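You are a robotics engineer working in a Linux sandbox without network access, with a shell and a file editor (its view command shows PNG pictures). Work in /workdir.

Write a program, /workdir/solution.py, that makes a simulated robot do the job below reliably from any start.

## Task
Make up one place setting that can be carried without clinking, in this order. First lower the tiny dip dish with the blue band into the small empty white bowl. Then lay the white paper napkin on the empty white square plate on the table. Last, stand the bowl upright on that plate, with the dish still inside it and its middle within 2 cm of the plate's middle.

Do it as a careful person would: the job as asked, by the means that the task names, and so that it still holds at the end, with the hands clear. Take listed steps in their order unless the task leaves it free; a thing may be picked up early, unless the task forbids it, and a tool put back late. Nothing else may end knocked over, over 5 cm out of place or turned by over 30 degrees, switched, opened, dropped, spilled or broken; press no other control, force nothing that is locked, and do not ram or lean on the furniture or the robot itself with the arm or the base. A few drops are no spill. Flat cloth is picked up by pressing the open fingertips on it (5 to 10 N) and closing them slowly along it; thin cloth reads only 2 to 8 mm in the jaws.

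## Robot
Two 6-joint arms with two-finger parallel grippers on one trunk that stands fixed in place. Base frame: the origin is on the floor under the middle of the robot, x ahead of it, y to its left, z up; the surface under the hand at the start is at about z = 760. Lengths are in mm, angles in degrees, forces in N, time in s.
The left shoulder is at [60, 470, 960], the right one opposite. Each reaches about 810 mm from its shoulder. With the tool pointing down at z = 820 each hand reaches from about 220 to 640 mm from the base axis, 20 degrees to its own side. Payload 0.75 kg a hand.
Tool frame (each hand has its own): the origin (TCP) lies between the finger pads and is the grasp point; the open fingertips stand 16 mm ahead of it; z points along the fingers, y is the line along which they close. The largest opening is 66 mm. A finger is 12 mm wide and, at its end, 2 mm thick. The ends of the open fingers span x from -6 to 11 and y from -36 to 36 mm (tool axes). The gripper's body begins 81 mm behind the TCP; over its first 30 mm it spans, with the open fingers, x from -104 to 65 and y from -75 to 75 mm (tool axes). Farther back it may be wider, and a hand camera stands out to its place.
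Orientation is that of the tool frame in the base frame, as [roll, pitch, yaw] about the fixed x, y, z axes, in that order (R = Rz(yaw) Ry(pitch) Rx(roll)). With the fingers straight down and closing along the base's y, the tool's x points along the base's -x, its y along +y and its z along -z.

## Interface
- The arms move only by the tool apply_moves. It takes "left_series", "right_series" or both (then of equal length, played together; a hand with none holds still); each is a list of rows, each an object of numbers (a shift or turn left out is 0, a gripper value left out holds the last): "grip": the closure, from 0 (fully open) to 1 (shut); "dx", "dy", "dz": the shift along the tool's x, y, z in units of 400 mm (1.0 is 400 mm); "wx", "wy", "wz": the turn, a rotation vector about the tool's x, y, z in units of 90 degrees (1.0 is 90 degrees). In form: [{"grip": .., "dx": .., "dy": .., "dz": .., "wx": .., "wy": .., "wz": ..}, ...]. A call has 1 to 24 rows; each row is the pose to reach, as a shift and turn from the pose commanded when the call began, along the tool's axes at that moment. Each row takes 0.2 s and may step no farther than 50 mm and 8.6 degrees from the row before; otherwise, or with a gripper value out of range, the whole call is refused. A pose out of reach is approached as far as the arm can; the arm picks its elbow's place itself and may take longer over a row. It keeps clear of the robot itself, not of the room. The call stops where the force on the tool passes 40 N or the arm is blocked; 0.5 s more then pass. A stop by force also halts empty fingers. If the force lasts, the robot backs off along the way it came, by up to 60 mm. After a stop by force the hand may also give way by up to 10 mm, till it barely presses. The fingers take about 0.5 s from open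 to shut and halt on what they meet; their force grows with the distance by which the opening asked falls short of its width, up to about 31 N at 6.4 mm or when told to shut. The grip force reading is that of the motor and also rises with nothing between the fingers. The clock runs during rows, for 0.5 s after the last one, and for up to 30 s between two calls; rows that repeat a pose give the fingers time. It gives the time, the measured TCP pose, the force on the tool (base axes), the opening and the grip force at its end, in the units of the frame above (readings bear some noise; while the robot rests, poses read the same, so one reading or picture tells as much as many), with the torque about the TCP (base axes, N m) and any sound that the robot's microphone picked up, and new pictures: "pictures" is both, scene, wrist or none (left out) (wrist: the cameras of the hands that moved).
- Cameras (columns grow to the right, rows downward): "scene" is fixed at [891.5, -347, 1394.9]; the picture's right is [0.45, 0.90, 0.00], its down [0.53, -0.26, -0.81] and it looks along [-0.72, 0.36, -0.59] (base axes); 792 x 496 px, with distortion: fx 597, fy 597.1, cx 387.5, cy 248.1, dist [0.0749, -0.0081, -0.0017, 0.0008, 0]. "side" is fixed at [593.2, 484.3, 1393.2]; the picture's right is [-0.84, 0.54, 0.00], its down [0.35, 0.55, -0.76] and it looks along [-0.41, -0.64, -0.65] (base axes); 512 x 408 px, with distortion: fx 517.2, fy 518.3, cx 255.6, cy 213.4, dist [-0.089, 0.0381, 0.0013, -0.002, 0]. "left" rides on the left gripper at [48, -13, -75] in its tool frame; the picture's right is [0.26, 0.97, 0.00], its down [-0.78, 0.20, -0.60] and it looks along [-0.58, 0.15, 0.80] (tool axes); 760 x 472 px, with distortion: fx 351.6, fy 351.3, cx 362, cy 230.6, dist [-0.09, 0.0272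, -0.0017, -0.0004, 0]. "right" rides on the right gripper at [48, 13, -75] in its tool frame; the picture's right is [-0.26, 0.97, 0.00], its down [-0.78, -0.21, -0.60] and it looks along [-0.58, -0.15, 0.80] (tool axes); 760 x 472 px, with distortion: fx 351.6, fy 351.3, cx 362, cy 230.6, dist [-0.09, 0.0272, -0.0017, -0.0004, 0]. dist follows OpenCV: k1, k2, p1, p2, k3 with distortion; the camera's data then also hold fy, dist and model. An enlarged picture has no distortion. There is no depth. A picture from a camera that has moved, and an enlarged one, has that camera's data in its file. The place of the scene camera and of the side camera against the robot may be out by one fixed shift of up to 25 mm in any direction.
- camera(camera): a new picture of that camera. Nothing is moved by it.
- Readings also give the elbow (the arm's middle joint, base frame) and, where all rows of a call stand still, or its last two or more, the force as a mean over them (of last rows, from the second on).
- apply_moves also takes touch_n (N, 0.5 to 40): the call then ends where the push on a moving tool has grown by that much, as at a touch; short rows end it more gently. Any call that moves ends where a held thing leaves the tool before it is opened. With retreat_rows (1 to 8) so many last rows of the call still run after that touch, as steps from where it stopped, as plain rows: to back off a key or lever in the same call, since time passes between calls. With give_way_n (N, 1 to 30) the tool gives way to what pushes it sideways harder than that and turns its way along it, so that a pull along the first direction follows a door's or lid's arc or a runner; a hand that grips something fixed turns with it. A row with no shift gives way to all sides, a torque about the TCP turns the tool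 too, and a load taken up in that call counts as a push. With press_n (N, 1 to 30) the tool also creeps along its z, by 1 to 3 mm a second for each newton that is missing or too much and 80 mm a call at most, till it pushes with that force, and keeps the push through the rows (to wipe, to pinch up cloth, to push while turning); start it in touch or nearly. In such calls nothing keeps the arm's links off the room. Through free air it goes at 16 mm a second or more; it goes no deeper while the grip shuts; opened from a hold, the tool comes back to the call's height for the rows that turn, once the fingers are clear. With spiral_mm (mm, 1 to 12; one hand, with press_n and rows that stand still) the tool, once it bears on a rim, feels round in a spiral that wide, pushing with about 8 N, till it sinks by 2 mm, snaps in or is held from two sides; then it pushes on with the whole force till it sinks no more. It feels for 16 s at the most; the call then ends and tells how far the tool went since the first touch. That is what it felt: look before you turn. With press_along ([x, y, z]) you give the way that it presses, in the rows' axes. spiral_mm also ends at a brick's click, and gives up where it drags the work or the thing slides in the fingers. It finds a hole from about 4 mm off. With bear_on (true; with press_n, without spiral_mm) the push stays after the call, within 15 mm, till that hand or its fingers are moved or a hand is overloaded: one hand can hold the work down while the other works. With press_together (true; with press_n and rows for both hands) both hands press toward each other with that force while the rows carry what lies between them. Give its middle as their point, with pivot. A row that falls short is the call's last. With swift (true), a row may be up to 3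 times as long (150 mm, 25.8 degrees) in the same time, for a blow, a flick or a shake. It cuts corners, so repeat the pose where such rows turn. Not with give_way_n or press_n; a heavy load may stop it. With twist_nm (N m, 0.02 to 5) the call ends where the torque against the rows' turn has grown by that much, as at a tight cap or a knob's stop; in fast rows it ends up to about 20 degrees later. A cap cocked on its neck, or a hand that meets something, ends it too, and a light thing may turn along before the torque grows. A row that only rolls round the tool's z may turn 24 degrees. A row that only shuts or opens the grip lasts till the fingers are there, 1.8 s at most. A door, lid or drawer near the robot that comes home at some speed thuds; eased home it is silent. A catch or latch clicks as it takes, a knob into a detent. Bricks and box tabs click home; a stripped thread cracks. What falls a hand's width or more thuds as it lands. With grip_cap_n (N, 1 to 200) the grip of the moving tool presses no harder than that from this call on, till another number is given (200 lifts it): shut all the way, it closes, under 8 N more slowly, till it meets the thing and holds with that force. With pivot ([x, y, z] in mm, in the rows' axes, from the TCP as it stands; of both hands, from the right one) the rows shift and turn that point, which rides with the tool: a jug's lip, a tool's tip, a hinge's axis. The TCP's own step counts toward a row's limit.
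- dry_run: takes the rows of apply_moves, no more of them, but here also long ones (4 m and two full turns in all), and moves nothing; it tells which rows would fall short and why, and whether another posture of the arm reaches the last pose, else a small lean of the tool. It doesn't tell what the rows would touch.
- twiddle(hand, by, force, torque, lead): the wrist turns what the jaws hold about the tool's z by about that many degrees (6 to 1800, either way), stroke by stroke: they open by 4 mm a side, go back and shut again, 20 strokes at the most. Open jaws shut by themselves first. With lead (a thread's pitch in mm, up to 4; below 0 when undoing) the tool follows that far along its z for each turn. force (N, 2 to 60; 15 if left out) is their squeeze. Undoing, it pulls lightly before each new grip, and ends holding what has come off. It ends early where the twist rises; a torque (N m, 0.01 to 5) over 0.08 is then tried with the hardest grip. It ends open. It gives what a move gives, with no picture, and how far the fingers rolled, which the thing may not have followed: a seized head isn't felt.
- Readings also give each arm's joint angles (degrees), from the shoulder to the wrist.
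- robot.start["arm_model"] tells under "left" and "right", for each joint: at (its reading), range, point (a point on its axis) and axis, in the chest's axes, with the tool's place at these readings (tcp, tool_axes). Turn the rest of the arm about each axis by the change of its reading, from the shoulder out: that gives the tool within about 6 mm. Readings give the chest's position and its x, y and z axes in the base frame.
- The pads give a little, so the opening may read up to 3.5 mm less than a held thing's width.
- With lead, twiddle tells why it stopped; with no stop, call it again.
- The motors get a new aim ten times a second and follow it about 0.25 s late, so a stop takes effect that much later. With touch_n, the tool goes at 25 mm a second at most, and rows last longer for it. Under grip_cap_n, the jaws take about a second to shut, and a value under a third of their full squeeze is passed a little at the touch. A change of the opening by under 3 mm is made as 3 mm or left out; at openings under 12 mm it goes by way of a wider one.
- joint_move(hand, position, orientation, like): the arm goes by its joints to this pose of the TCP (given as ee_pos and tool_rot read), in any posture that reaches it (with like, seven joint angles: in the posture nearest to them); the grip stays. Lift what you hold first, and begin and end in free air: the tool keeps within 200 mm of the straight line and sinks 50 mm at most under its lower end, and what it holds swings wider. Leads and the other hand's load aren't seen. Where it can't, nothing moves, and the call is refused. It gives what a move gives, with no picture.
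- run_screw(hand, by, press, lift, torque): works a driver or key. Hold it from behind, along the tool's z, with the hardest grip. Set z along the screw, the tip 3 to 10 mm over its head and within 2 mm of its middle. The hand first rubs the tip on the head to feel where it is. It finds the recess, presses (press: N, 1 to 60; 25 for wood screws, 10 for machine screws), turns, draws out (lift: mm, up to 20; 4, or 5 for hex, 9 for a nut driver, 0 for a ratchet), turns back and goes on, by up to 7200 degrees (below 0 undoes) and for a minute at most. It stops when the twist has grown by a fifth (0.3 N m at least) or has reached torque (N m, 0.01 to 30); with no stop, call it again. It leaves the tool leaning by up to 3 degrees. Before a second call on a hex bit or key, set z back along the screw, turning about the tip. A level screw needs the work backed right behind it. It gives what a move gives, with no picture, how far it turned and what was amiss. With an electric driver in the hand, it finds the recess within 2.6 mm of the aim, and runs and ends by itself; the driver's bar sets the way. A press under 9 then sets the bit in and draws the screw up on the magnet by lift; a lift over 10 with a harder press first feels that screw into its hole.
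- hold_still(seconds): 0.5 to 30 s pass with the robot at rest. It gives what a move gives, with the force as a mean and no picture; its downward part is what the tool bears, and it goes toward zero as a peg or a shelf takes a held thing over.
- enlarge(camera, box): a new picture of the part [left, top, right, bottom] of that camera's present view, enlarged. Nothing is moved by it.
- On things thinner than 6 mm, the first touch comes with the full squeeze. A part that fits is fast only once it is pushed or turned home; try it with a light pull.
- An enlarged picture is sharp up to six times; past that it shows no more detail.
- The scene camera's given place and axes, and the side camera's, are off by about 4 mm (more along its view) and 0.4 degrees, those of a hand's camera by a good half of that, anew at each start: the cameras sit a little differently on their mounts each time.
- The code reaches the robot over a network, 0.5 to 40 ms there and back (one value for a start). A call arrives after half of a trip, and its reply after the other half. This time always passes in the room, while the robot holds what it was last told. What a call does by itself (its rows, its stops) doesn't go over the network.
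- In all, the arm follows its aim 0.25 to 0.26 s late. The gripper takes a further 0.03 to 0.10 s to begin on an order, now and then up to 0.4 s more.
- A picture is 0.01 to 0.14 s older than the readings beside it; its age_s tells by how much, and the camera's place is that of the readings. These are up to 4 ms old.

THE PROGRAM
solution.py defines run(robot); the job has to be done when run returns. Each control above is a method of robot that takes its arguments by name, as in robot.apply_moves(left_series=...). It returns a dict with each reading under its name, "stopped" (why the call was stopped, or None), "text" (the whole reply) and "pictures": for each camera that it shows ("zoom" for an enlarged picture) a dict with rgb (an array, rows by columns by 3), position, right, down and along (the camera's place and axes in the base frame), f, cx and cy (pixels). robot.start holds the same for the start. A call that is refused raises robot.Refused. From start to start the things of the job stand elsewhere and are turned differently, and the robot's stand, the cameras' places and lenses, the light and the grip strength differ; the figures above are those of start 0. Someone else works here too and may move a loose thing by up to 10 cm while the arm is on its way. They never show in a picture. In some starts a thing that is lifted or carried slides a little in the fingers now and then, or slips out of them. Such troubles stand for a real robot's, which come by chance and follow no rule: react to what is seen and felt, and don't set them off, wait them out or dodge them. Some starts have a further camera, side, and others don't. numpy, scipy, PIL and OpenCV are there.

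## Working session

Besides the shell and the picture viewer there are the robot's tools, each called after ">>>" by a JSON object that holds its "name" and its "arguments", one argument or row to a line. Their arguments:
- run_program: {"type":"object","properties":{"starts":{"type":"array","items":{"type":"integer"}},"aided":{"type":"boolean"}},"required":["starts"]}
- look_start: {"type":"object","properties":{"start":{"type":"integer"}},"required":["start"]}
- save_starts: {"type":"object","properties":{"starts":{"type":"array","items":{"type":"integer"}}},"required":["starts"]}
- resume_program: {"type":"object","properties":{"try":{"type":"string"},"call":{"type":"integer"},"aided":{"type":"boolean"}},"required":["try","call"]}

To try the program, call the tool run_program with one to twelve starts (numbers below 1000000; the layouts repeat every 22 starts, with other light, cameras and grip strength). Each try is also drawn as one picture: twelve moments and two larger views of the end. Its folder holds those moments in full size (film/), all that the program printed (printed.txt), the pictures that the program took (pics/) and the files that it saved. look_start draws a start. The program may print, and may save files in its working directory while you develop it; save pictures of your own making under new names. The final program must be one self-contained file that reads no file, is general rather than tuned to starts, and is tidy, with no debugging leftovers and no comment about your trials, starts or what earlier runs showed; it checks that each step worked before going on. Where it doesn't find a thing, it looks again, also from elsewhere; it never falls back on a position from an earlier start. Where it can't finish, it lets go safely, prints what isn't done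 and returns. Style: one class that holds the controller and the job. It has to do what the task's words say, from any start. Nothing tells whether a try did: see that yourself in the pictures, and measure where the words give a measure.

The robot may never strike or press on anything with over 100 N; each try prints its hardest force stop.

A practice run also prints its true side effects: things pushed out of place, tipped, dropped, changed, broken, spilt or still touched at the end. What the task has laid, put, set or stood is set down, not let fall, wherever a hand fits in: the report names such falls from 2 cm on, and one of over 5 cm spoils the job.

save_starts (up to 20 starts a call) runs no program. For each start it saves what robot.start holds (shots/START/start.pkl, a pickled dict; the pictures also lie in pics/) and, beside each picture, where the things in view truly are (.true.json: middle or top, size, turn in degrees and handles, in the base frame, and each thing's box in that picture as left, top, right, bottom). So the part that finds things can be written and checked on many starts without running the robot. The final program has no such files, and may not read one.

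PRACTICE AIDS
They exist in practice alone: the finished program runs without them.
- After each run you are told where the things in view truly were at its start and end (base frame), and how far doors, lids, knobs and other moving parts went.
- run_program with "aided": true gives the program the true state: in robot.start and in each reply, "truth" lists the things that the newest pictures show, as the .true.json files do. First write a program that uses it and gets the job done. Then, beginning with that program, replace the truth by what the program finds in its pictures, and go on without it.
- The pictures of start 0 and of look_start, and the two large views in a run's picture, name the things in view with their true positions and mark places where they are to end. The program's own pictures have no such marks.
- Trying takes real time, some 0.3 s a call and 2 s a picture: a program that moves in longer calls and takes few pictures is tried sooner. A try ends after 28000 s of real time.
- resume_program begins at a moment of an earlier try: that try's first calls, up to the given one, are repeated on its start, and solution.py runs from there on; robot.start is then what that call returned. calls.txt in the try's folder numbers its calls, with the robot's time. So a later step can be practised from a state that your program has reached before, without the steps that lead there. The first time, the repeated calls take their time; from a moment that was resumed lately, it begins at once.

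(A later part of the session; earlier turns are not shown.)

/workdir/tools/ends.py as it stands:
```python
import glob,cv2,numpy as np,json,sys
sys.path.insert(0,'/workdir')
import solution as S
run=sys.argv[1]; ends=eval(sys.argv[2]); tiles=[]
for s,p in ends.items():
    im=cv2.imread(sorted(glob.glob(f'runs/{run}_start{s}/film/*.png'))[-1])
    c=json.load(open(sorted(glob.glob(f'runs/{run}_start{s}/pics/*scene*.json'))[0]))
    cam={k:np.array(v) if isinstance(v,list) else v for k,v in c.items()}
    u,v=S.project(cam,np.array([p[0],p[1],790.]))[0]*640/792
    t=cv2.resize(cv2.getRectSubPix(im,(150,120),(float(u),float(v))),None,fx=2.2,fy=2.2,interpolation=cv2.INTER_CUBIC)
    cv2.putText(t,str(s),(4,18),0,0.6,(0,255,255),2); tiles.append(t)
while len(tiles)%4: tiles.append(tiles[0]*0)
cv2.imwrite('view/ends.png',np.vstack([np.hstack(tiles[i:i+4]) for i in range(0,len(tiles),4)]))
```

>>> {"name": "run_program", "arguments": {
  "starts": [400,401,402,403,404,405,406,407,408,409,410]
}}

```text
start 400: the program ran to its end; ended at 135 s after 108 calls; force stops 0; side effects: none; picture: runs/050_start400/film.png
truly, at the start (base frame, mm): dip dish middle [644.0, -332.0, 775.0], turned 83.0 degrees; small bowl middle [254.0, -224.0, 788.0], turned 78.0 degrees; paper napkin middle [390.0, -640.0, 761.0], its own corners [[329.0, -605.0, 760.0], [349.0, -697.0, 760.0], [445.0, -679.0, 760.0], [427.0, -586.0, 761.0]], 100% lying open; plate at the table edge middle [352.0, -436.0, 770.0], turned 121.0 degrees; finished dumpling wrapper middle [373.0, 446.0, 774.0], its own corners [[346.0, 474.0, 776.0], [345.0, 418.0, 773.0], [404.0, 422.0, 776.0], [401.0, 473.0, 775.0]], 100% lying open; finished dumpling wrapper middle [358.0, 501.0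, 772.0], its own corners [[331.0, 531.0, 775.0], [330.0, 469.0, 770.0], [388.0, 476.0, 771.0], [388.0, 528.0, 779.0]], 100% lying open; finished dumpling wrapper middle [329.0, 460.0, 772.0], its own corners [[298.0, 491.0, 770.0], [298.0, 430.0, 772.0], [361.0, 428.0, 771.0], [360.0, 490.0, 772.0]], 100% lying open; finished dumpling wrapper middle [336.0, 444.0, 770.0], its own corners [[307.0, 473.0, 770.0], [308.0, 417.0, 770.0], [364.0, 415.0, 770.0], [364.0, 472.0, 771.0]], 100% lying open; plate of wrappers middle [327.0, 454.0, 770.0], turned -88.0 degrees; finished dumpling wrapper middle [331.0, 438.0, 769.0], its own corners [[302.0, 468.0, 769.0], [303.0, 410.0, 769.0], [361.0, 408.0, 770.0], [360.0, 467.0, 769.0]], 100% lying open; finished dumpling wrapper middle [316.0, 481.0, 771.0], its own corners [[288.0, 510.0, 772.0], [285.0, 452.0, 770.0], [347.0, 456.0, 772.0], [346.0, 509.0, 771.0]], 100% lying open; dough piece middle [579.0, 449.0, 772.0]; dough piece middle [611.0, 381.0, 772.0]; dough piece middle [632.0, 446.0, 772.0]; dough piece middle [620.0, 558.0, 771.0]; dough piece middle [641.0, 399.0, 772.0]
truly, at the end (base frame, mm): dip dish middle [348.0, -443.0, 795.0], turned 41.0 degrees; small bowl middle [348.0, -443.0, 797.0], turned -10.0 degrees; paper napkin middle [357.0, -442.0, 771.0], its own corners [[291.0, -431.0, 770.0], [335.0, -490.0, 792.0], [419.0, -465.0, 773.0], [376.0, -381.0, 773.0]], 94% lying open; plate at the table edge middle [343.0, -443.0, 770.0], turned 121.0 degrees; finished dumpling wrapper middle [329.0, 460.0, 772.0], its own corners [[298.0, 491.0, 770.0], [298.0, 430.0, 772.0], [361.0, 428.0, 771.0], [360.0, 490.0, 772.0]], 100% lying open; finished dumpling wrapper middle [316.0, 481.0, 771.0], its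 own corners [[288.0, 510.0, 772.0], [285.0, 452.0, 770.0], [347.0, 456.0, 772.0], [346.0, 509.0, 771.0]], 100% lying open; plate of wrappers middle [327.0, 454.0, 770.0], turned -88.0 degrees; finished dumpling wrapper middle [336.0, 444.0, 770.0], its own corners [[307.0, 473.0, 770.0], [308.0, 417.0, 770.0], [364.0, 415.0, 770.0], [364.0, 472.0, 771.0]], 100% lying open; finished dumpling wrapper middle [331.0, 438.0, 769.0], its own corners [[302.0, 468.0, 769.0], [303.0, 410.0, 769.0], [361.0, 408.0, 770.0], [360.0, 467.0, 769.0]], 100% lying open; finished dumpling wrapper middle [373.0, 446.0, 774.0], its own corners [[346.0, 474.0, 776.0], [345.0, 418.0, 773.0], [404.0, 422.0, 776.0], [401.0, 473.0, 775.0]], 100% lying open; finished dumpling wrapper middle [358.0, 501.0, 772.0], its own corners [[331.0, 531.0, 775.0], [330.0, 469.0, 770.0], [388.0, 476.0, 771.0], [388.0, 528.0, 779.0]], 100% lying open; wrapper roller swivel middle [226.0, 229.0, 781.0], turned to 0.0 degrees (shut 0.0, open 360.0); dough piece middle [579.0, 449.0, 772.0]; dough piece middle [611.0, 381.0, 772.0]; wrapper roller middle [241.0, 94.0, 780.0], turned to 0.0 degrees (shut 0.0, open 360.0); dough piece middle [632.0, 446.0, 772.0]
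truly, parts that move: wrapper roller swivel turns from 0 (shut) to 360 (open) degrees: 0 at the start, 0 to 0 on the way, 0 at the end; wrapper roller turns from 0 (shut) to 360 (open) degrees: 0 at the start, 0 to 0 on the way, 0 at the end; wrapper roller handle turns from 0 (shut) to 30 (open) degrees: -0 at the start, -0 to -0 on the way, -0 at the end

start 401: the program ran to its end; ended at 207 s after 170 calls; force stops 0; side effects: none; picture: runs/050_start401/film.png
truly, at the start (base frame, mm): dip dish middle [589.0, -200.0, 775.0], turned -1.0 degrees; small bowl middle [417.0, 119.0, 788.0], turned -55.0 degrees; paper napkin middle [440.0, -390.0, 761.0], its own corners [[379.0, -355.0, 760.0], [399.0, -447.0, 760.0], [495.0, -429.0, 760.0], [477.0, -336.0, 761.0]], 100% lying open; plate at the table edge middle [363.0, -151.0, 770.0], turned -169.0 degrees; wrapper roller handle middle [309.0, 220.0, 817.0], turned to -0.0 degrees (shut 0.0, open 30.0); dough disc middle [462.0, 278.0, 765.0]; wrapper roller middle [291.0, 344.0, 780.0], turned to 0.0 degrees (shut 0.0, open 360.0); dough disc middle [397.0, 355.0, 765.0]; wrapper roller swivel middle [276.0, 479.0, 781.0], turned to 0.0 degrees (shut 0.0, open 360.0)
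truly, at the end (base frame, mm): dip dish middle [349.0, -155.0, 795.0], turned 10.0 degrees; small bowl middle [350.0, -154.0, 797.0], turned -65.0 degrees; paper napkin middle [361.0, -148.0, 771.0], its own corners [[305.0, -117.0, 785.0], [318.0, -182.0, 787.0], [409.0, -194.0, 772.0], [400.0, -100.0, 775.0]], 93% lying open; plate at the table edge middle [352.0, -152.0, 770.0], turned -168.0 degrees; wrapper roller swivel middle [276.0, 479.0, 781.0], turned to 0.0 degrees (shut 0.0, open 360.0); wrapper roller middle [291.0, 344.0, 780.0], turned to 0.0 degrees (shut 0.0, open 360.0); dough disc middle [397.0, 355.0, 765.0]; wrapper roller handle middle [309.0, 220.0, 817.0], turned to -0.0 degrees (shut 0.0, open 30.0); finished dumpling wrapper middle [381.0, 688.0, 769.0], its own corners [[352.0, 717.0, 769.0], [353.0, 660.0, 769.0], [411.0, 658.0, 770.0], [410.0, 717.0, 769.0]], 100% lying open; dough disc middle [462.0, 278.0, 765.0]; finished dumpling wrapper middle [386.0, 694.0, 770.0], its own corners [[358.0, 723.0, 770.0], [358.0, 667.0, 770.0], [415.0, 665.0, 770.0], [414.0, 722.0, 771.0]], 100% lying open; plate of wrappers middle [377.0, 704.0, 770.0], turned -88.0 degrees; finished dumpling wrapper middle [379.0, 710.0, 772.0], its own corners [[348.0, 741.0, 770.0], [348.0, 680.0, 772.0], [411.0, 678.0, 771.0], [410.0, 740.0, 772.0]], 100% lying open; finished dumpling wrapper middle [423.0, 695.0, 774.0], its own corners [[396.0, 723.0, 776.0], [395.0, 668.0, 773.0], [454.0, 672.0, 776.0], [451.0, 723.0, 775.0]], 100% lying open; finished dumpling wrapper middle [366.0, 731.0, 771.0], its own corners [[338.0, 760.0, 772.0], [335.0, 702.0, 770.0], [397.0, 706.0, 772.0], [396.0, 759.0, 771.0]], 100% lying open; dough piece middle [602.0, 421.0,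 772.0]
truly, parts that move: wrapper roller handle turns from 0 (shut) to 30 (open) degrees: -0 at the start, -0 to -0 on the way, -0 at the end; wrapper roller turns from 0 (shut) to 360 (open) degrees: 0 at the start, 0 to 0 on the way, 0 at the end; wrapper roller swivel turns from 0 (shut) to 360 (open) degrees: 0 at the start, 0 to 0 on the way, 0 at the end
Setback: the dish hangs loose in the fingers

start 402: the program ran to its end; ended at 186 s after 150 calls; force stops 0; side effects: none; picture: runs/050_start402/film.png
truly, at the start (base frame, mm): dip dish middle [568.0, -110.0, 775.0], turned -129.0 degrees; small bowl middle [422.0, 139.0, 788.0], turned -149.0 degrees; paper napkin middle [390.0, -340.0, 761.0], its own corners [[329.0, -305.0, 760.0], [349.0, -397.0, 760.0], [445.0, -379.0, 760.0], [427.0, -286.0, 761.0]], 100% lying open; plate at the table edge middle [340.0, -160.0, 770.0], turned -71.0 degrees; wrapper roller handle middle [258.0, 270.0, 817.0], turned to -0.0 degrees (shut 0.0, open 30.0); dough disc middle [412.0, 328.0, 765.0]; wrapper roller middle [241.0, 394.0, 780.0], turned to 0.0 degrees (shut 0.0, open 360.0); dough disc middle [347.0, 405.0, 765.0]
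truly, at the end (base frame, mm): dip dish middle [333.0, -160.0, 795.0], turned -165.0 degrees; small bowl middle [333.0, -160.0, 797.0], turned 144.0 degrees; paper napkin middle [334.0, -159.0, 772.0], its own corners [[281.0, -134.0, 781.0], [303.0, -207.0, 788.0], [383.0, -191.0, 787.0], [360.0, -105.0, 773.0]], 80% lying open; plate at the table edge middle [335.0, -161.0, 770.0], turned -71.0 degrees; wrapper roller middle [241.0, 394.0, 780.0], turned to 0.0 degrees (shut 0.0, open 360.0); wrapper roller swivel middle [226.0, 529.0, 781.0], turned to 0.0 degrees (shut 0.0, open 360.0); dough disc middle [347.0, 405.0, 765.0]; wrapper roller handle middle [258.0, 270.0, 817.0], turned to -0.0 degrees (shut 0.0, open 30.0); dough disc middle [412.0, 328.0, 765.0]; chopsticks middle [460.0, -660.0, 764.0], turned -2.0 degrees; dough piece middle [552.0, 471.0, 772.0]; teaspoon middle [500.0, -580.0, 767.0], turned -10.0 degrees; dough piece middle [566.0, 497.0, 773.0]; finished dumpling wrapper middle [331.0, 738.0, 769.0], its own corners [[302.0, 768.0, 769.0], [303.0, 710.0, 769.0], [361.0, 708.0, 770.0], [360.0, 767.0, 769.0]], 100% lying open; finished dumpling wrapper middle [336.0, 744.0, 770.0], its own corners [[307.0, 773.0, 770.0], [308.0, 717.0, 770.0], [364.0, 715.0, 770.0], [364.0, 772.0, 771.0]], 100% lying open; finished dumpling wrapper middle [373.0, 746.0, 774.0], its own corners [[346.0, 774.0, 776.0], [345.0, 718.0, 773.0], [404.0, 722.0, 776.0], [401.0, 773.0, 775.0]], 100% lying open
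truly, parts that move: wrapper roller handle turns from 0 (shut) to 30 (open) degrees: -0 at the start, -0 to -0 on the way, -0 at the end; wrapper roller turns from 0 (shut) to 360 (open) degrees: 0 at the start, 0 to 0 on the way, 0 at the end; wrapper roller swivel turns from 0 (shut) to 360 (open) degrees: 0 at the start, 0 to 0 on the way, 0 at the end

start 403: the program ran to its end; ended at 249 s after 213 calls; force stops 0; side effects: none; picture: runs/050_start403/film.png
truly, at the start (base frame, mm): dip dish middle [512.0, -120.0, 775.0], turned 138.0 degrees; small bowl middle [390.0, 131.0, 788.0], turned -135.0 degrees; paper napkin middle [390.0, -340.0, 761.0], its own corners [[329.0, -305.0, 760.0], [349.0, -397.0, 760.0], [445.0, -379.0, 760.0], [427.0, -286.0, 761.0]], 100% lying open; plate at the table edge middle [308.0, -102.0, 770.0], turned 65.0 degrees; wrapper roller handle middle [258.0, 270.0, 817.0], turned to -0.0 degrees (shut 0.0, open 30.0); dough disc middle [412.0, 328.0, 765.0]; wrapper roller middle [241.0, 394.0, 780.0], turned to 0.0 degrees (shut 0.0, open 360.0); dough disc middle [347.0, 405.0, 765.0]; flour bowl middle [727.0, 133.0, 790.0], turned -90.0 degrees
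truly, at the end (base frame, mm): dip dish middle [307.0, -114.0, 795.0], turned -34.0 degrees; small bowl middle [307.0, -114.0, 797.0], turned 120.0 degrees; paper napkin middle [312.0, -109.0, 772.0], its own corners [[262.0, -132.0, 793.0], [322.0, -143.0, 777.0], [377.0, -105.0, 773.0], [303.0, -46.0, 774.0]], 87% lying open; plate at the table edge middle [303.0, -114.0, 770.0], turned 64.0 degrees; wrapper roller middle [241.0, 394.0, 780.0], turned to 0.0 degrees (shut 0.0, open 360.0); wrapper roller swivel middle [226.0, 529.0, 781.0], turned to 0.0 degrees (shut 0.0, open 360.0); dough disc middle [347.0, 405.0, 765.0]; wrapper roller handle middle [258.0, 270.0, 817.0], turned to -0.0 degrees (shut 0.0, open 30.0); dough disc middle [412.0, 328.0, 765.0]; chopsticks middle [460.0, -660.0, 764.0], turned -2.0 degrees; dough piece middle [552.0, 471.0, 772.0]; teaspoon middle [500.0, -580.0, 767.0], turned -10.0 degrees; dough piece middle [566.0, 497.0, 773.0]; finished dumpling wrapper middle [331.0, 738.0, 769.0], its own corners [[302.0, 768.0, 769.0], [303.0, 710.0, 769.0], [361.0, 708.0, 770.0], [360.0, 767.0, 769.0]], 100% lying open; finished dumpling wrapper middle [336.0, 744.0, 770.0], its own corners [[307.0, 773.0, 770.0], [308.0, 717.0, 770.0], [364.0, 715.0, 770.0], [364.0, 772.0, 771.0]], 100% lying open; finished dumpling wrapper middle [373.0, 746.0, 774.0], its own corners [[346.0, 774.0, 776.0], [345.0, 718.0, 773.0], [404.0, 722.0, 776.0], [401.0, 773.0, 775.0]], 100% lying open
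truly, parts that move: wrapper roller handle turns from 0 (shut) to 30 (open) degrees: -0 at the start, -0 to -0 on the way, -0 at the end; wrapper roller turns from 0 (shut) to 360 (open) degrees: 0 at the start, 0 to 0 on the way, 0 at the end; wrapper roller swivel turns from 0 (shut) to 360 (open) degrees: 0 at the start, 0 to 0 on the way, 0 at the end
Setback: the dish hangs loose in the fingers
Setback: stopped in row 8 (right hand): the held thing left the tool; the commanded pose is now the measured one

start 404: the program ran to its end; ended at 140 s after 119 calls; force stops 0; side effects: none; picture: runs/050_start404/film.png
truly, at the start (base frame, mm): dip dish middle [531.0, 22.0, 775.0], turned 41.0 degrees; small bowl middle [388.0, 74.0, 788.0], turned -25.0 degrees; paper napkin middle [390.0, -340.0, 761.0], its own corners [[329.0, -305.0, 760.0], [349.0, -397.0, 760.0], [445.0, -379.0, 760.0], [427.0, -286.0, 761.0]], 100% lying open; plate at the table edge middle [345.0, -145.0, 770.0], turned 179.0 degrees; wrapper roller handle middle [259.0, 270.0, 817.0], turned to -0.0 degrees (shut 0.0, open 30.0); dough disc middle [412.0, 328.0, 765.0]; wrapper roller middle [241.0, 394.0, 780.0], turned to 0.0 degrees (shut 0.0, open 360.0); dough disc middle [347.0, 405.0, 765.0]
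truly, at the end (base frame, mm): dip dish middle [344.0, -141.0, 797.0], turned -18.0 degrees; small bowl middle [343.0, -145.0, 797.0], turned -135.0 degrees; paper napkin middle [350.0, -138.0, 771.0], its own corners [[297.0, -96.0, 771.0], [308.0, -171.0, 790.0], [394.0, -188.0, 771.0], [395.0, -94.0, 773.0]], 95% lying open; plate at the table edge middle [342.0, -145.0, 770.0], turned 179.0 degrees; wrapper roller middle [241.0, 394.0, 780.0], turned to 0.0 degrees (shut 0.0, open 360.0); wrapper roller swivel middle [226.0, 529.0, 781.0], turned to 0.0 degrees (shut 0.0, open 360.0); dough disc middle [347.0, 405.0, 765.0]; wrapper roller handle middle [259.0, 270.0, 817.0], turned to -0.0 degrees (shut 0.0, open 30.0); dough disc middle [412.0, 328.0, 765.0]; chopsticks middle [460.0, -660.0, 764.0], turned -2.0 degrees; dough piece middle [552.0, 471.0, 772.0]; teaspoon middle [500.0, -580.0, 767.0], turned -10.0 degrees; dough piece middle [566.0, 497.0, 773.0]; finished dumpling wrapper middle [336.0, 744.0, 770.0], its own corners [[308.0, 773.0, 770.0], [308.0, 717.0, 770.0], [365.0, 715.0, 770.0], [364.0, 772.0, 771.0]], 100% lying open; finished dumpling wrapper middle [373.0, 745.0, 774.0], its own corners [[346.0, 773.0, 776.0], [345.0, 718.0, 773.0], [404.0, 722.0, 776.0], [401.0, 773.0, 775.0]], 100% lying open; plate of wrappers middle [327.0, 754.0, 770.0], turned -88.0 degrees
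truly, parts that move: wrapper roller handle turns from 0 (shut) to 30 (open) degrees: -0 at the start, -0 to -0 on the way, -0 at the end; wrapper roller turns from 0 (shut) to 360 (open) degrees: 0 at the start, 0 to 0 on the way, 0 at the end; wrapper roller swivel turns from 0 (shut) to 360 (open) degrees: 0 at the start, 0 to 0 on the way, 0 at the end

start 405: the program ran to its end; ended at 143 s after 109 calls; force stops 0; side effects: none; picture: runs/050_start405/film.png
truly, at the start (base frame, mm): dip dish middle [555.0, -80.0, 775.0], turned -135.0 degrees; small bowl middle [377.0, 71.0, 788.0], turned 7.0 degrees; paper napkin middle [440.0, -340.0, 761.0], its own corners [[379.0, -305.0, 760.0], [399.0, -397.0, 760.0], [495.0, -379.0, 760.0], [477.0, -286.0, 761.0]], 100% lying open; plate at the table edge middle [357.0, -158.0, 770.0], turned -160.0 degrees; wrapper roller handle middle [308.0, 270.0, 817.0], turned to -0.0 degrees (shut 0.0, open 30.0); dough disc middle [462.0, 328.0, 765.0]; wrapper roller middle [291.0, 394.0, 780.0], turned to 0.0 degrees (shut 0.0, open 360.0)
truly, at the end (base frame, mm): dip dish middle [348.0, -166.0, 795.0], turned -180.0 degrees; small bowl middle [348.0, -166.0, 797.0], turned -51.0 degrees; paper napkin middle [352.0, -160.0, 771.0], its own corners [[288.0, -145.0, 776.0], [323.0, -210.0, 790.0], [411.0, -191.0, 772.0], [377.0, -102.0, 773.0]], 92% lying open; plate at the table edge middle [344.0, -163.0, 770.0], turned -160.0 degrees; wrapper roller middle [291.0, 394.0, 780.0], turned to 0.0 degrees (shut 0.0, open 360.0); wrapper roller swivel middle [276.0, 529.0, 781.0], turned to 0.0 degrees (shut 0.0, open 360.0); wrapper roller handle middle [308.0, 270.0, 817.0],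 turned to -0.0 degrees (shut 0.0, open 30.0); dough disc middle [397.0, 405.0, 765.0]; dough disc middle [462.0, 328.0, 765.0]; chopsticks middle [510.0, -660.0, 764.0], turned -2.0 degrees; finished dumpling wrapper middle [381.0, 738.0, 769.0], its own corners [[352.0, 768.0, 769.0], [353.0, 710.0, 769.0], [411.0, 708.0, 770.0], [410.0, 767.0, 769.0]], 100% lying open; finished dumpling wrapper middle [386.0, 744.0, 770.0], its own corners [[357.0, 773.0, 770.0], [358.0, 717.0, 770.0], [414.0, 715.0, 770.0], [414.0, 772.0, 771.0]], 100% lying open; plate of wrappers middle [377.0, 754.0, 770.0], turned -88.0 degrees; finished dumpling wrapper middle [379.0, 760.0, 772.0], its own corners [[348.0, 791.0, 770.0], [348.0, 730.0, 772.0], [411.0, 728.0, 771.0], [410.0, 790.0, 772.0]], 100% lying open; finished dumpling wrapper middle [423.0, 746.0, 774.0], its own corners [[396.0, 774.0, 776.0], [395.0, 718.0, 773.0], [454.0, 722.0, 776.0], [451.0, 773.0, 775.0]], 100% lying open; dough piece middle [602.0, 471.0, 772.0]
truly, parts that move: wrapper roller handle turns from 0 (shut) to 30 (open) degrees: -0 at the start, -0 to -0 on the way, -0 at the end; wrapper roller turns from 0 (shut) to 360 (open) degrees: 0 at the start, 0 to 0 on the way, 0 at the end; wrapper roller swivel turns from 0 (shut) to 360 (open) degrees: 0 at the start, 0 to 0 on the way, 0 at the end

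start 406: the program ran to its end; ended at 148 s after 111 calls; force stops 0; side effects: none; picture: runs/050_start406/film.png
truly, at the start (base frame, mm): dip dish middle [563.0, 117.0, 775.0], turned -162.0 degrees; small bowl middle [311.0, 124.0, 788.0], turned 140.0 degrees; paper napkin middle [440.0, -290.0, 761.0], its own corners [[379.0, -255.0, 760.0], [399.0, -347.0, 760.0], [495.0, -329.0, 760.0], [477.0, -236.0, 761.0]], 100% lying open; plate at the table edge middle [378.0, -87.0, 770.0], turned 2.0 degrees; wrapper roller handle middle [308.0, 320.0, 817.0], turned to -0.0 degrees (shut 0.0, open 30.0); dough disc middle [462.0, 378.0, 765.0]; wrapper roller middle [291.0, 444.0, 780.0], turned to 0.0 degrees (shut 0.0, open 360.0); dough disc middle [397.0, 455.0, 765.0]
truly, at the end (base frame, mm): dip dish middle [383.0, -105.0, 798.0], turned 107.0 degrees; small bowl middle [382.0, -100.0, 797.0], turned 49.0 degrees; paper napkin middle [385.0, -94.0, 772.0], its own corners [[359.0, -141.0, 793.0], [417.0, -136.0, 793.0], [434.0, -50.0, 772.0], [340.0, -49.0, 775.0]], 90% lying open; plate at the table edge middle [379.0, -101.0, 770.0], turned 1.0 degrees; wrapper roller middle [291.0, 444.0, 780.0], turned to 0.0 degrees (shut 0.0, open 360.0); wrapper roller handle middle [308.0, 320.0, 817.0], turned to -0.0 degrees (shut 0.0, open 30.0); wrapper roller swivel middle [276.0, 579.0, 781.0], turned to 0.0 degrees (shut 0.0, open 360.0); dough disc middle [397.0, 455.0, 765.0]; dough disc middle [462.0, 378.0, 765.0]; chopsticks middle [510.0, -610.0, 764.0], turned -2.0 degrees; teaspoon middle [550.0, -530.0, 767.0], turned -10.0 degrees; dough piece middle [602.0, 521.0, 772.0]; dough piece middle [616.0, 547.0,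 773.0]; finished dumpling wrapper middle [381.0, 788.0, 769.0], its own corners [[352.0, 818.0, 769.0], [353.0, 760.0, 769.0], [411.0, 758.0, 770.0], [410.0, 817.0, 769.0]], 100% lying open; finished dumpling wrapper middle [386.0, 794.0, 770.0], its own corners [[357.0, 823.0, 770.0], [358.0, 767.0, 770.0], [414.0, 765.0, 770.0], [414.0, 822.0, 771.0]], 100% lying open; plate of wrappers middle [377.0, 804.0, 770.0], turned -88.0 degrees
truly, parts that move: wrapper roller handle turns from 0 (shut) to 30 (open) degrees: -0 at the start, -0 to -0 on the way, -0 at the end; wrapper roller turns from 0 (shut) to 360 (open) degrees: 0 at the start, 0 to 0 on the way, 0 at the end; wrapper roller swivel turns from 0 (shut) to 360 (open) degrees: 0 at the start, 0 to 0 on the way, 0 at the end

start 407: the program ran to its end; ended at 145 s after 108 calls; force stops 0; side effects: none; picture: runs/050_start407/film.png
truly, at the start (base frame, mm): dip dish middle [613.0, -107.0, 775.0], turned 163.0 degrees; small bowl middle [339.0, 9.0, 788.0], turned 93.0 degrees; paper napkin middle [440.0, -390.0, 761.0], its own corners [[379.0, -355.0, 760.0], [399.0, -447.0, 760.0], [495.0, -429.0, 760.0], [477.0, -336.0, 761.0]], 100% lying open; plate at the table edge middle [407.0, -203.0, 770.0], turned 88.0 degrees; wrapper roller handle middle [309.0, 220.0, 817.0], turned to -0.0 degrees (shut 0.0, open 30.0); dough disc middle [462.0, 278.0, 765.0]; wrapper roller middle [291.0, 344.0, 780.0], turned to 0.0 degrees (shut 0.0, open 360.0); dough disc middle [397.0, 355.0, 765.0]
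truly, at the end (base frame, mm): dip dish middle [401.0, -202.0, 795.0], turned 45.0 degrees; small bowl middle [401.0, -202.0, 797.0], turned 19.0 degrees; paper napkin middle [413.0, -202.0, 771.0], its own corners [[359.0, -166.0, 771.0], [370.0, -234.0, 791.0], [462.0, -248.0, 774.0], [455.0, -154.0, 774.0]], 90% lying open; plate at the table edge middle [401.0, -204.0, 770.0], turned 88.0 degrees; wrapper roller swivel middle [276.0, 479.0, 781.0], turned to 0.0 degrees (shut 0.0, open 360.0); wrapper roller middle [291.0, 344.0, 780.0], turned to 0.0 degrees (shut 0.0, open 360.0); dough disc middle [397.0, 355.0, 765.0]; wrapper roller handle middle [309.0, 220.0, 817.0], turned to -0.0 degrees (shut 0.0, open 30.0); finished dumpling wrapper middle [381.0, 688.0, 769.0], its own corners [[352.0, 717.0, 769.0], [353.0, 660.0, 769.0], [411.0, 658.0, 770.0], [410.0, 717.0, 769.0]], 100% lying open; dough disc middle [462.0, 278.0, 765.0]; finished dumpling wrapper middle [386.0, 694.0, 770.0], its own corners [[358.0, 723.0, 770.0], [358.0, 667.0, 770.0], [415.0, 665.0, 770.0], [414.0, 722.0, 771.0]], 100% lying open; plate of wrappers middle [377.0, 704.0, 770.0], turned -88.0 degrees; finished dumpling wrapper middle [379.0, 710.0, 772.0], its own corners [[348.0, 741.0, 770.0], [348.0, 680.0, 772.0], [411.0, 678.0, 771.0], [410.0, 740.0, 772.0]], 100% lying open; finished dumpling wrapper middle [423.0, 695.0, 774.0], its own corners [[396.0, 723.0, 776.0], [395.0, 668.0, 773.0], [454.0, 672.0, 776.0], [451.0, 723.0, 775.0]], 100% lying open; finished dumpling wrapper middle [366.0, 731.0, 771.0], its own corners [[338.0, 760.0, 772.0], [335.0, 702.0, 770.0], [397.0, 706.0, 772.0], [396.0, 759.0, 771.0]], 100% lying open; dough piece middle [602.0, 421.0, 772.0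]
truly, parts that move: wrapper roller handle turns from 0 (shut) to 30 (open) degrees: -0 at the start, -0 to -0 on the way, -0 at the end; wrapper roller turns from 0 (shut) to 360 (open) degrees: 0 at the start, 0 to 0 on the way, 0 at the end; wrapper roller swivel turns from 0 (shut) to 360 (open) degrees: 0 at the start, 0 to 0 on the way, 0 at the end

start 408: the program ran to its end; ended at 159 s after 112 calls; force stops 0; side effects: none; picture: runs/050_start408/film.png
truly, at the start (base frame, mm): dip dish middle [614.0, 108.0, 775.0], turned 48.0 degrees; small bowl middle [373.0, 120.0, 788.0], turned -84.0 degrees; paper napkin middle [440.0, -240.0, 761.0], its own corners [[379.0, -205.0, 760.0], [399.0, -297.0, 760.0], [495.0, -279.0, 760.0], [477.0, -186.0, 761.0]], 100% lying open; plate at the table edge middle [420.0, -50.0, 770.0], turned -90.0 degrees; wrapper roller handle middle [309.0, 370.0, 817.0], turned to -0.0 degrees (shut 0.0, open 30.0)
truly, at the end (base frame, mm): dip dish middle [422.0, -56.0, 797.0], turned -57.0 degrees; small bowl middle [418.0, -58.0, 797.0], turned 131.0 degrees; paper napkin middle [421.0, -47.0, 772.0], its own corners [[393.0, -99.0, 788.0], [456.0, -93.0, 789.0], [467.0, 0.0, 772.0], [373.0, -7.0, 778.0]], 90% lying open; plate at the table edge middle [420.0, -56.0, 770.0], turned -91.0 degrees; wrapper roller handle middle [309.0, 370.0, 817.0], turned to -0.0 degrees (shut 0.0, open 30.0); wrapper roller middle [291.0, 494.0, 780.0], turned to 0.0 degrees (shut 0.0, open 360.0); dough disc middle [397.0, 505.0, 765.0]; dough disc middle [462.0, 428.0, 765.0]; chopsticks middle [510.0, -560.0, 764.0], turned -2.0 degrees; teaspoon middle [550.0, -480.0, 767.0], turned -10.0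 degrees; dough piece middle [602.0, 571.0, 772.0]; dough piece middle [616.0, 597.0, 773.0]
truly, parts that move: wrapper roller handle turns from 0 (shut) to 30 (open) degrees: -0 at the start, -0 to -0 on the way, -0 at the end; wrapper roller turns from 0 (shut) to 360 (open) degrees: 0 at the start, 0 to 0 on the way, 0 at the end; wrapper roller swivel turns from 0 (shut) to 360 (open) degrees: 0 at the start, 0 to 0 on the way, 0 at the end

start 409: the program ran to its end; ended at 144 s after 110 calls; force stops 0; side effects: none; picture: runs/050_start409/film.png
truly, at the start (base frame, mm): dip dish middle [579.0, -174.0, 775.0], turned -103.0 degrees; small bowl middle [449.0, 17.0, 788.0], turned -103.0 degrees; paper napkin middle [390.0, -440.0, 761.0], its own corners [[329.0, -405.0, 760.0], [349.0, -497.0, 760.0], [445.0, -479.0, 760.0], [427.0, -386.0, 761.0]], 100% lying open; plate at the table edge middle [391.0, -186.0, 770.0], turned -163.0 degrees; wrapper roller handle middle [258.0, 170.0, 817.0], turned to -0.0 degrees (shut 0.0, open 30.0); dough disc middle [412.0, 228.0, 765.0]; wrapper roller middle [241.0, 294.0, 780.0], turned to 0.0 degrees (shut 0.0, open 360.0); dough disc middle [347.0, 305.0, 765.0]; dumpling middle [705.0, -434.0, 774.0]; flour bowl middle [727.0, 33.0, 790.0], turned -90.0 degrees; dough piece middle [552.0, 371.0, 772.0]
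truly, at the end (base frame, mm): dip dish middle [386.0, -188.0, 795.0], turned -117.0 degrees; small bowl middle [386.0, -188.0, 797.0], turned -143.0 degrees; paper napkin middle [389.0, -186.0, 772.0], its own corners [[341.0, -169.0, 799.0], [363.0, -228.0, 791.0], [444.0, -223.0, 771.0], [420.0, -131.0, 772.0]], 87% lying open; plate at the table edge middle [384.0, -188.0, 770.0], turned -163.0 degrees; wrapper roller swivel middle [226.0, 429.0, 781.0], turned to 0.0 degrees (shut 0.0, open 360.0); wrapper roller middle [241.0, 294.0, 780.0], turned to 0.0 degrees (shut 0.0, open 360.0); dough disc middle [347.0, 305.0, 765.0]; finished dumpling wrapper middle [331.0, 638.0, 769.0], its own corners [[302.0, 668.0, 769.0], [303.0, 610.0, 769.0], [361.0, 608.0, 770.0], [360.0, 667.0, 769.0]], 100% lying open; finished dumpling wrapper middle [336.0, 644.0, 770.0], its own corners [[307.0, 673.0, 770.0], [308.0, 617.0, 770.0], [364.0, 615.0, 770.0], [364.0, 672.0, 771.0]], 100% lying open; plate of wrappers middle [327.0, 654.0, 770.0], turned -88.0 degrees; finished dumpling wrapper middle [329.0, 660.0, 772.0], its own corners [[298.0, 691.0, 770.0], [298.0, 630.0, 772.0], [361.0, 628.0, 771.0], [360.0, 690.0, 772.0]], 100% lying open; finished dumpling wrapper middle [373.0, 646.0, 774.0], its own corners [[346.0, 674.0, 776.0], [345.0, 618.0, 773.0], [404.0, 622.0, 776.0], [401.0, 673.0, 775.0]], 100% lying open; finished dumpling wrapper middle [316.0, 681.0, 771.0], its own corners [[288.0, 710.0, 772.0], [285.0, 652.0, 770.0], [347.0, 656.0, 772.0], [346.0, 709.0, 771.0]], 100% lying open; wrapper roller handle middle [258.0, 170.0, 817.0], turned to -0.0 degrees (shut 0.0, open 30.0); dough disc middle [412.0, 228.0, 765.0]; finished dumpling wrapper middle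 [358.0, 701.0, 772.0], its own corners [[331.0, 731.0, 775.0], [330.0, 669.0, 770.0], [388.0, 676.0, 771.0], [388.0, 728.0, 779.0]], 100% lying open
truly, parts that move: wrapper roller handle turns from 0 (shut) to 30 (open) degrees: -0 at the start, -0 to -0 on the way, -0 at the end; wrapper roller turns from 0 (shut) to 360 (open) degrees: 0 at the start, 0 to 0 on the way, 0 at the end; wrapper roller swivel turns from 0 (shut) to 360 (open) degrees: 0 at the start, 0 to 0 on the way, 0 at the end

start 410: the program ran to its end; ended at 138 s after 108 calls; force stops 0; side effects: none; picture: runs/050_start410/film.png
truly, at the start (base frame, mm): dip dish middle [661.0, -161.0, 775.0], turned -14.0 degrees; small bowl middle [406.0, 1.0, 788.0], turned -82.0 degrees; paper napkin middle [390.0, -440.0, 761.0], its own corners [[329.0, -405.0, 760.0], [349.0, -497.0, 760.0], [445.0, -479.0, 760.0], [427.0, -386.0, 761.0]], 100% lying open; plate at the table edge middle [415.0, -214.0, 770.0], turned -178.0 degrees; wrapper roller handle middle [258.0, 170.0, 817.0], turned to -0.0 degrees (shut 0.0, open 30.0); dough disc middle [412.0, 228.0, 765.0]; wrapper roller middle [241.0, 294.0, 780.0], turned to 0.0 degrees (shut 0.0, open 360.0); dough disc middle [347.0, 305.0, 765.0]
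truly, at the end (base frame, mm): dip dish middle [405.0, -209.0, 797.0], turned -98.0 degrees; small bowl middle [405.0, -212.0, 797.0], turned -166.0 degrees; paper napkin middle [405.0, -201.0, 771.0], its own corners [[377.0, -173.0, 794.0], [366.0, -243.0, 780.0], [453.0, -243.0, 769.0], [436.0, -150.0, 773.0]], 76% lying open; plate at the table edge middle [403.0, -214.0, 770.0], turned -178.0 degrees; wrapper roller swivel middle [226.0, 429.0, 781.0], turned to 0.0 degrees (shut 0.0, open 360.0); wrapper roller middle [241.0, 294.0, 780.0], turned to 0.0 degrees (shut 0.0, open 360.0); dough disc middle [347.0, 305.0, 765.0]; finished dumpling wrapper middle [331.0, 638.0, 769.0], its own corners [[302.0, 668.0, 769.0], [303.0, 610.0, 769.0], [361.0, 608.0, 770.0], [360.0, 667.0, 769.0]], 100% lying open; finished dumpling wrapper middle [336.0, 644.0, 770.0], its own corners [[307.0, 673.0, 770.0], [308.0, 617.0, 770.0], [364.0, 615.0, 770.0], [364.0, 672.0, 771.0]], 100% lying open; plate of wrappers middle [327.0, 654.0, 770.0], turned -88.0 degrees; finished dumpling wrapper middle [329.0, 660.0, 772.0], its own corners [[298.0, 691.0, 770.0], [298.0, 630.0, 772.0], [361.0, 628.0, 771.0], [360.0, 690.0, 772.0]], 100% lying open; finished dumpling wrapper middle [373.0, 646.0, 774.0], its own corners [[346.0, 674.0, 776.0], [345.0, 618.0, 773.0], [404.0, 622.0, 776.0], [401.0, 673.0, 775.0]], 100% lying open; finished dumpling wrapper middle [316.0, 681.0, 771.0], its own corners [[288.0, 710.0, 772.0], [285.0, 652.0, 770.0], [347.0, 656.0, 772.0], [346.0, 709.0, 771.0]], 100% lying open; wrapper roller handle middle [258.0, 170.0, 817.0], turned to -0.0 degrees (shut 0.0, open 30.0); finished dumpling wrapper middle [358.0, 701.0, 772.0], its own corners [[331.0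, 731.0, 775.0], [330.0, 669.0, 770.0], [388.0, 676.0, 771.0], [388.0, 728.0, 779.0]], 100% lying open; dough disc middle [412.0, 228.0, 765.0]
truly, parts that move: wrapper roller handle turns from 0 (shut) to 30 (open) degrees: -0 at the start, -0 to -0 on the way, -0 at the end; wrapper roller turns from 0 (shut) to 360 (open) degrees: 0 at the start, 0 to 0 on the way, 0 at the end; wrapper roller swivel turns from 0 (shut) to 360 (open) degrees: 0 at the start, 0 to 0 on the way, 0 at the end
```

```bash
cd /workdir && python3 tools/ends.py 050 "{400:(343,-443),401:(352,-152),402:(335,-161),403:(303,-114),404:(342,-145),405:(344,-163),406:(379,-101),407:(401,-204),408:(420,-56),409:(384,-188),410:(403,-214)}"; cmp solution.py src/final_v8.py && echo same
```

```text
same
```

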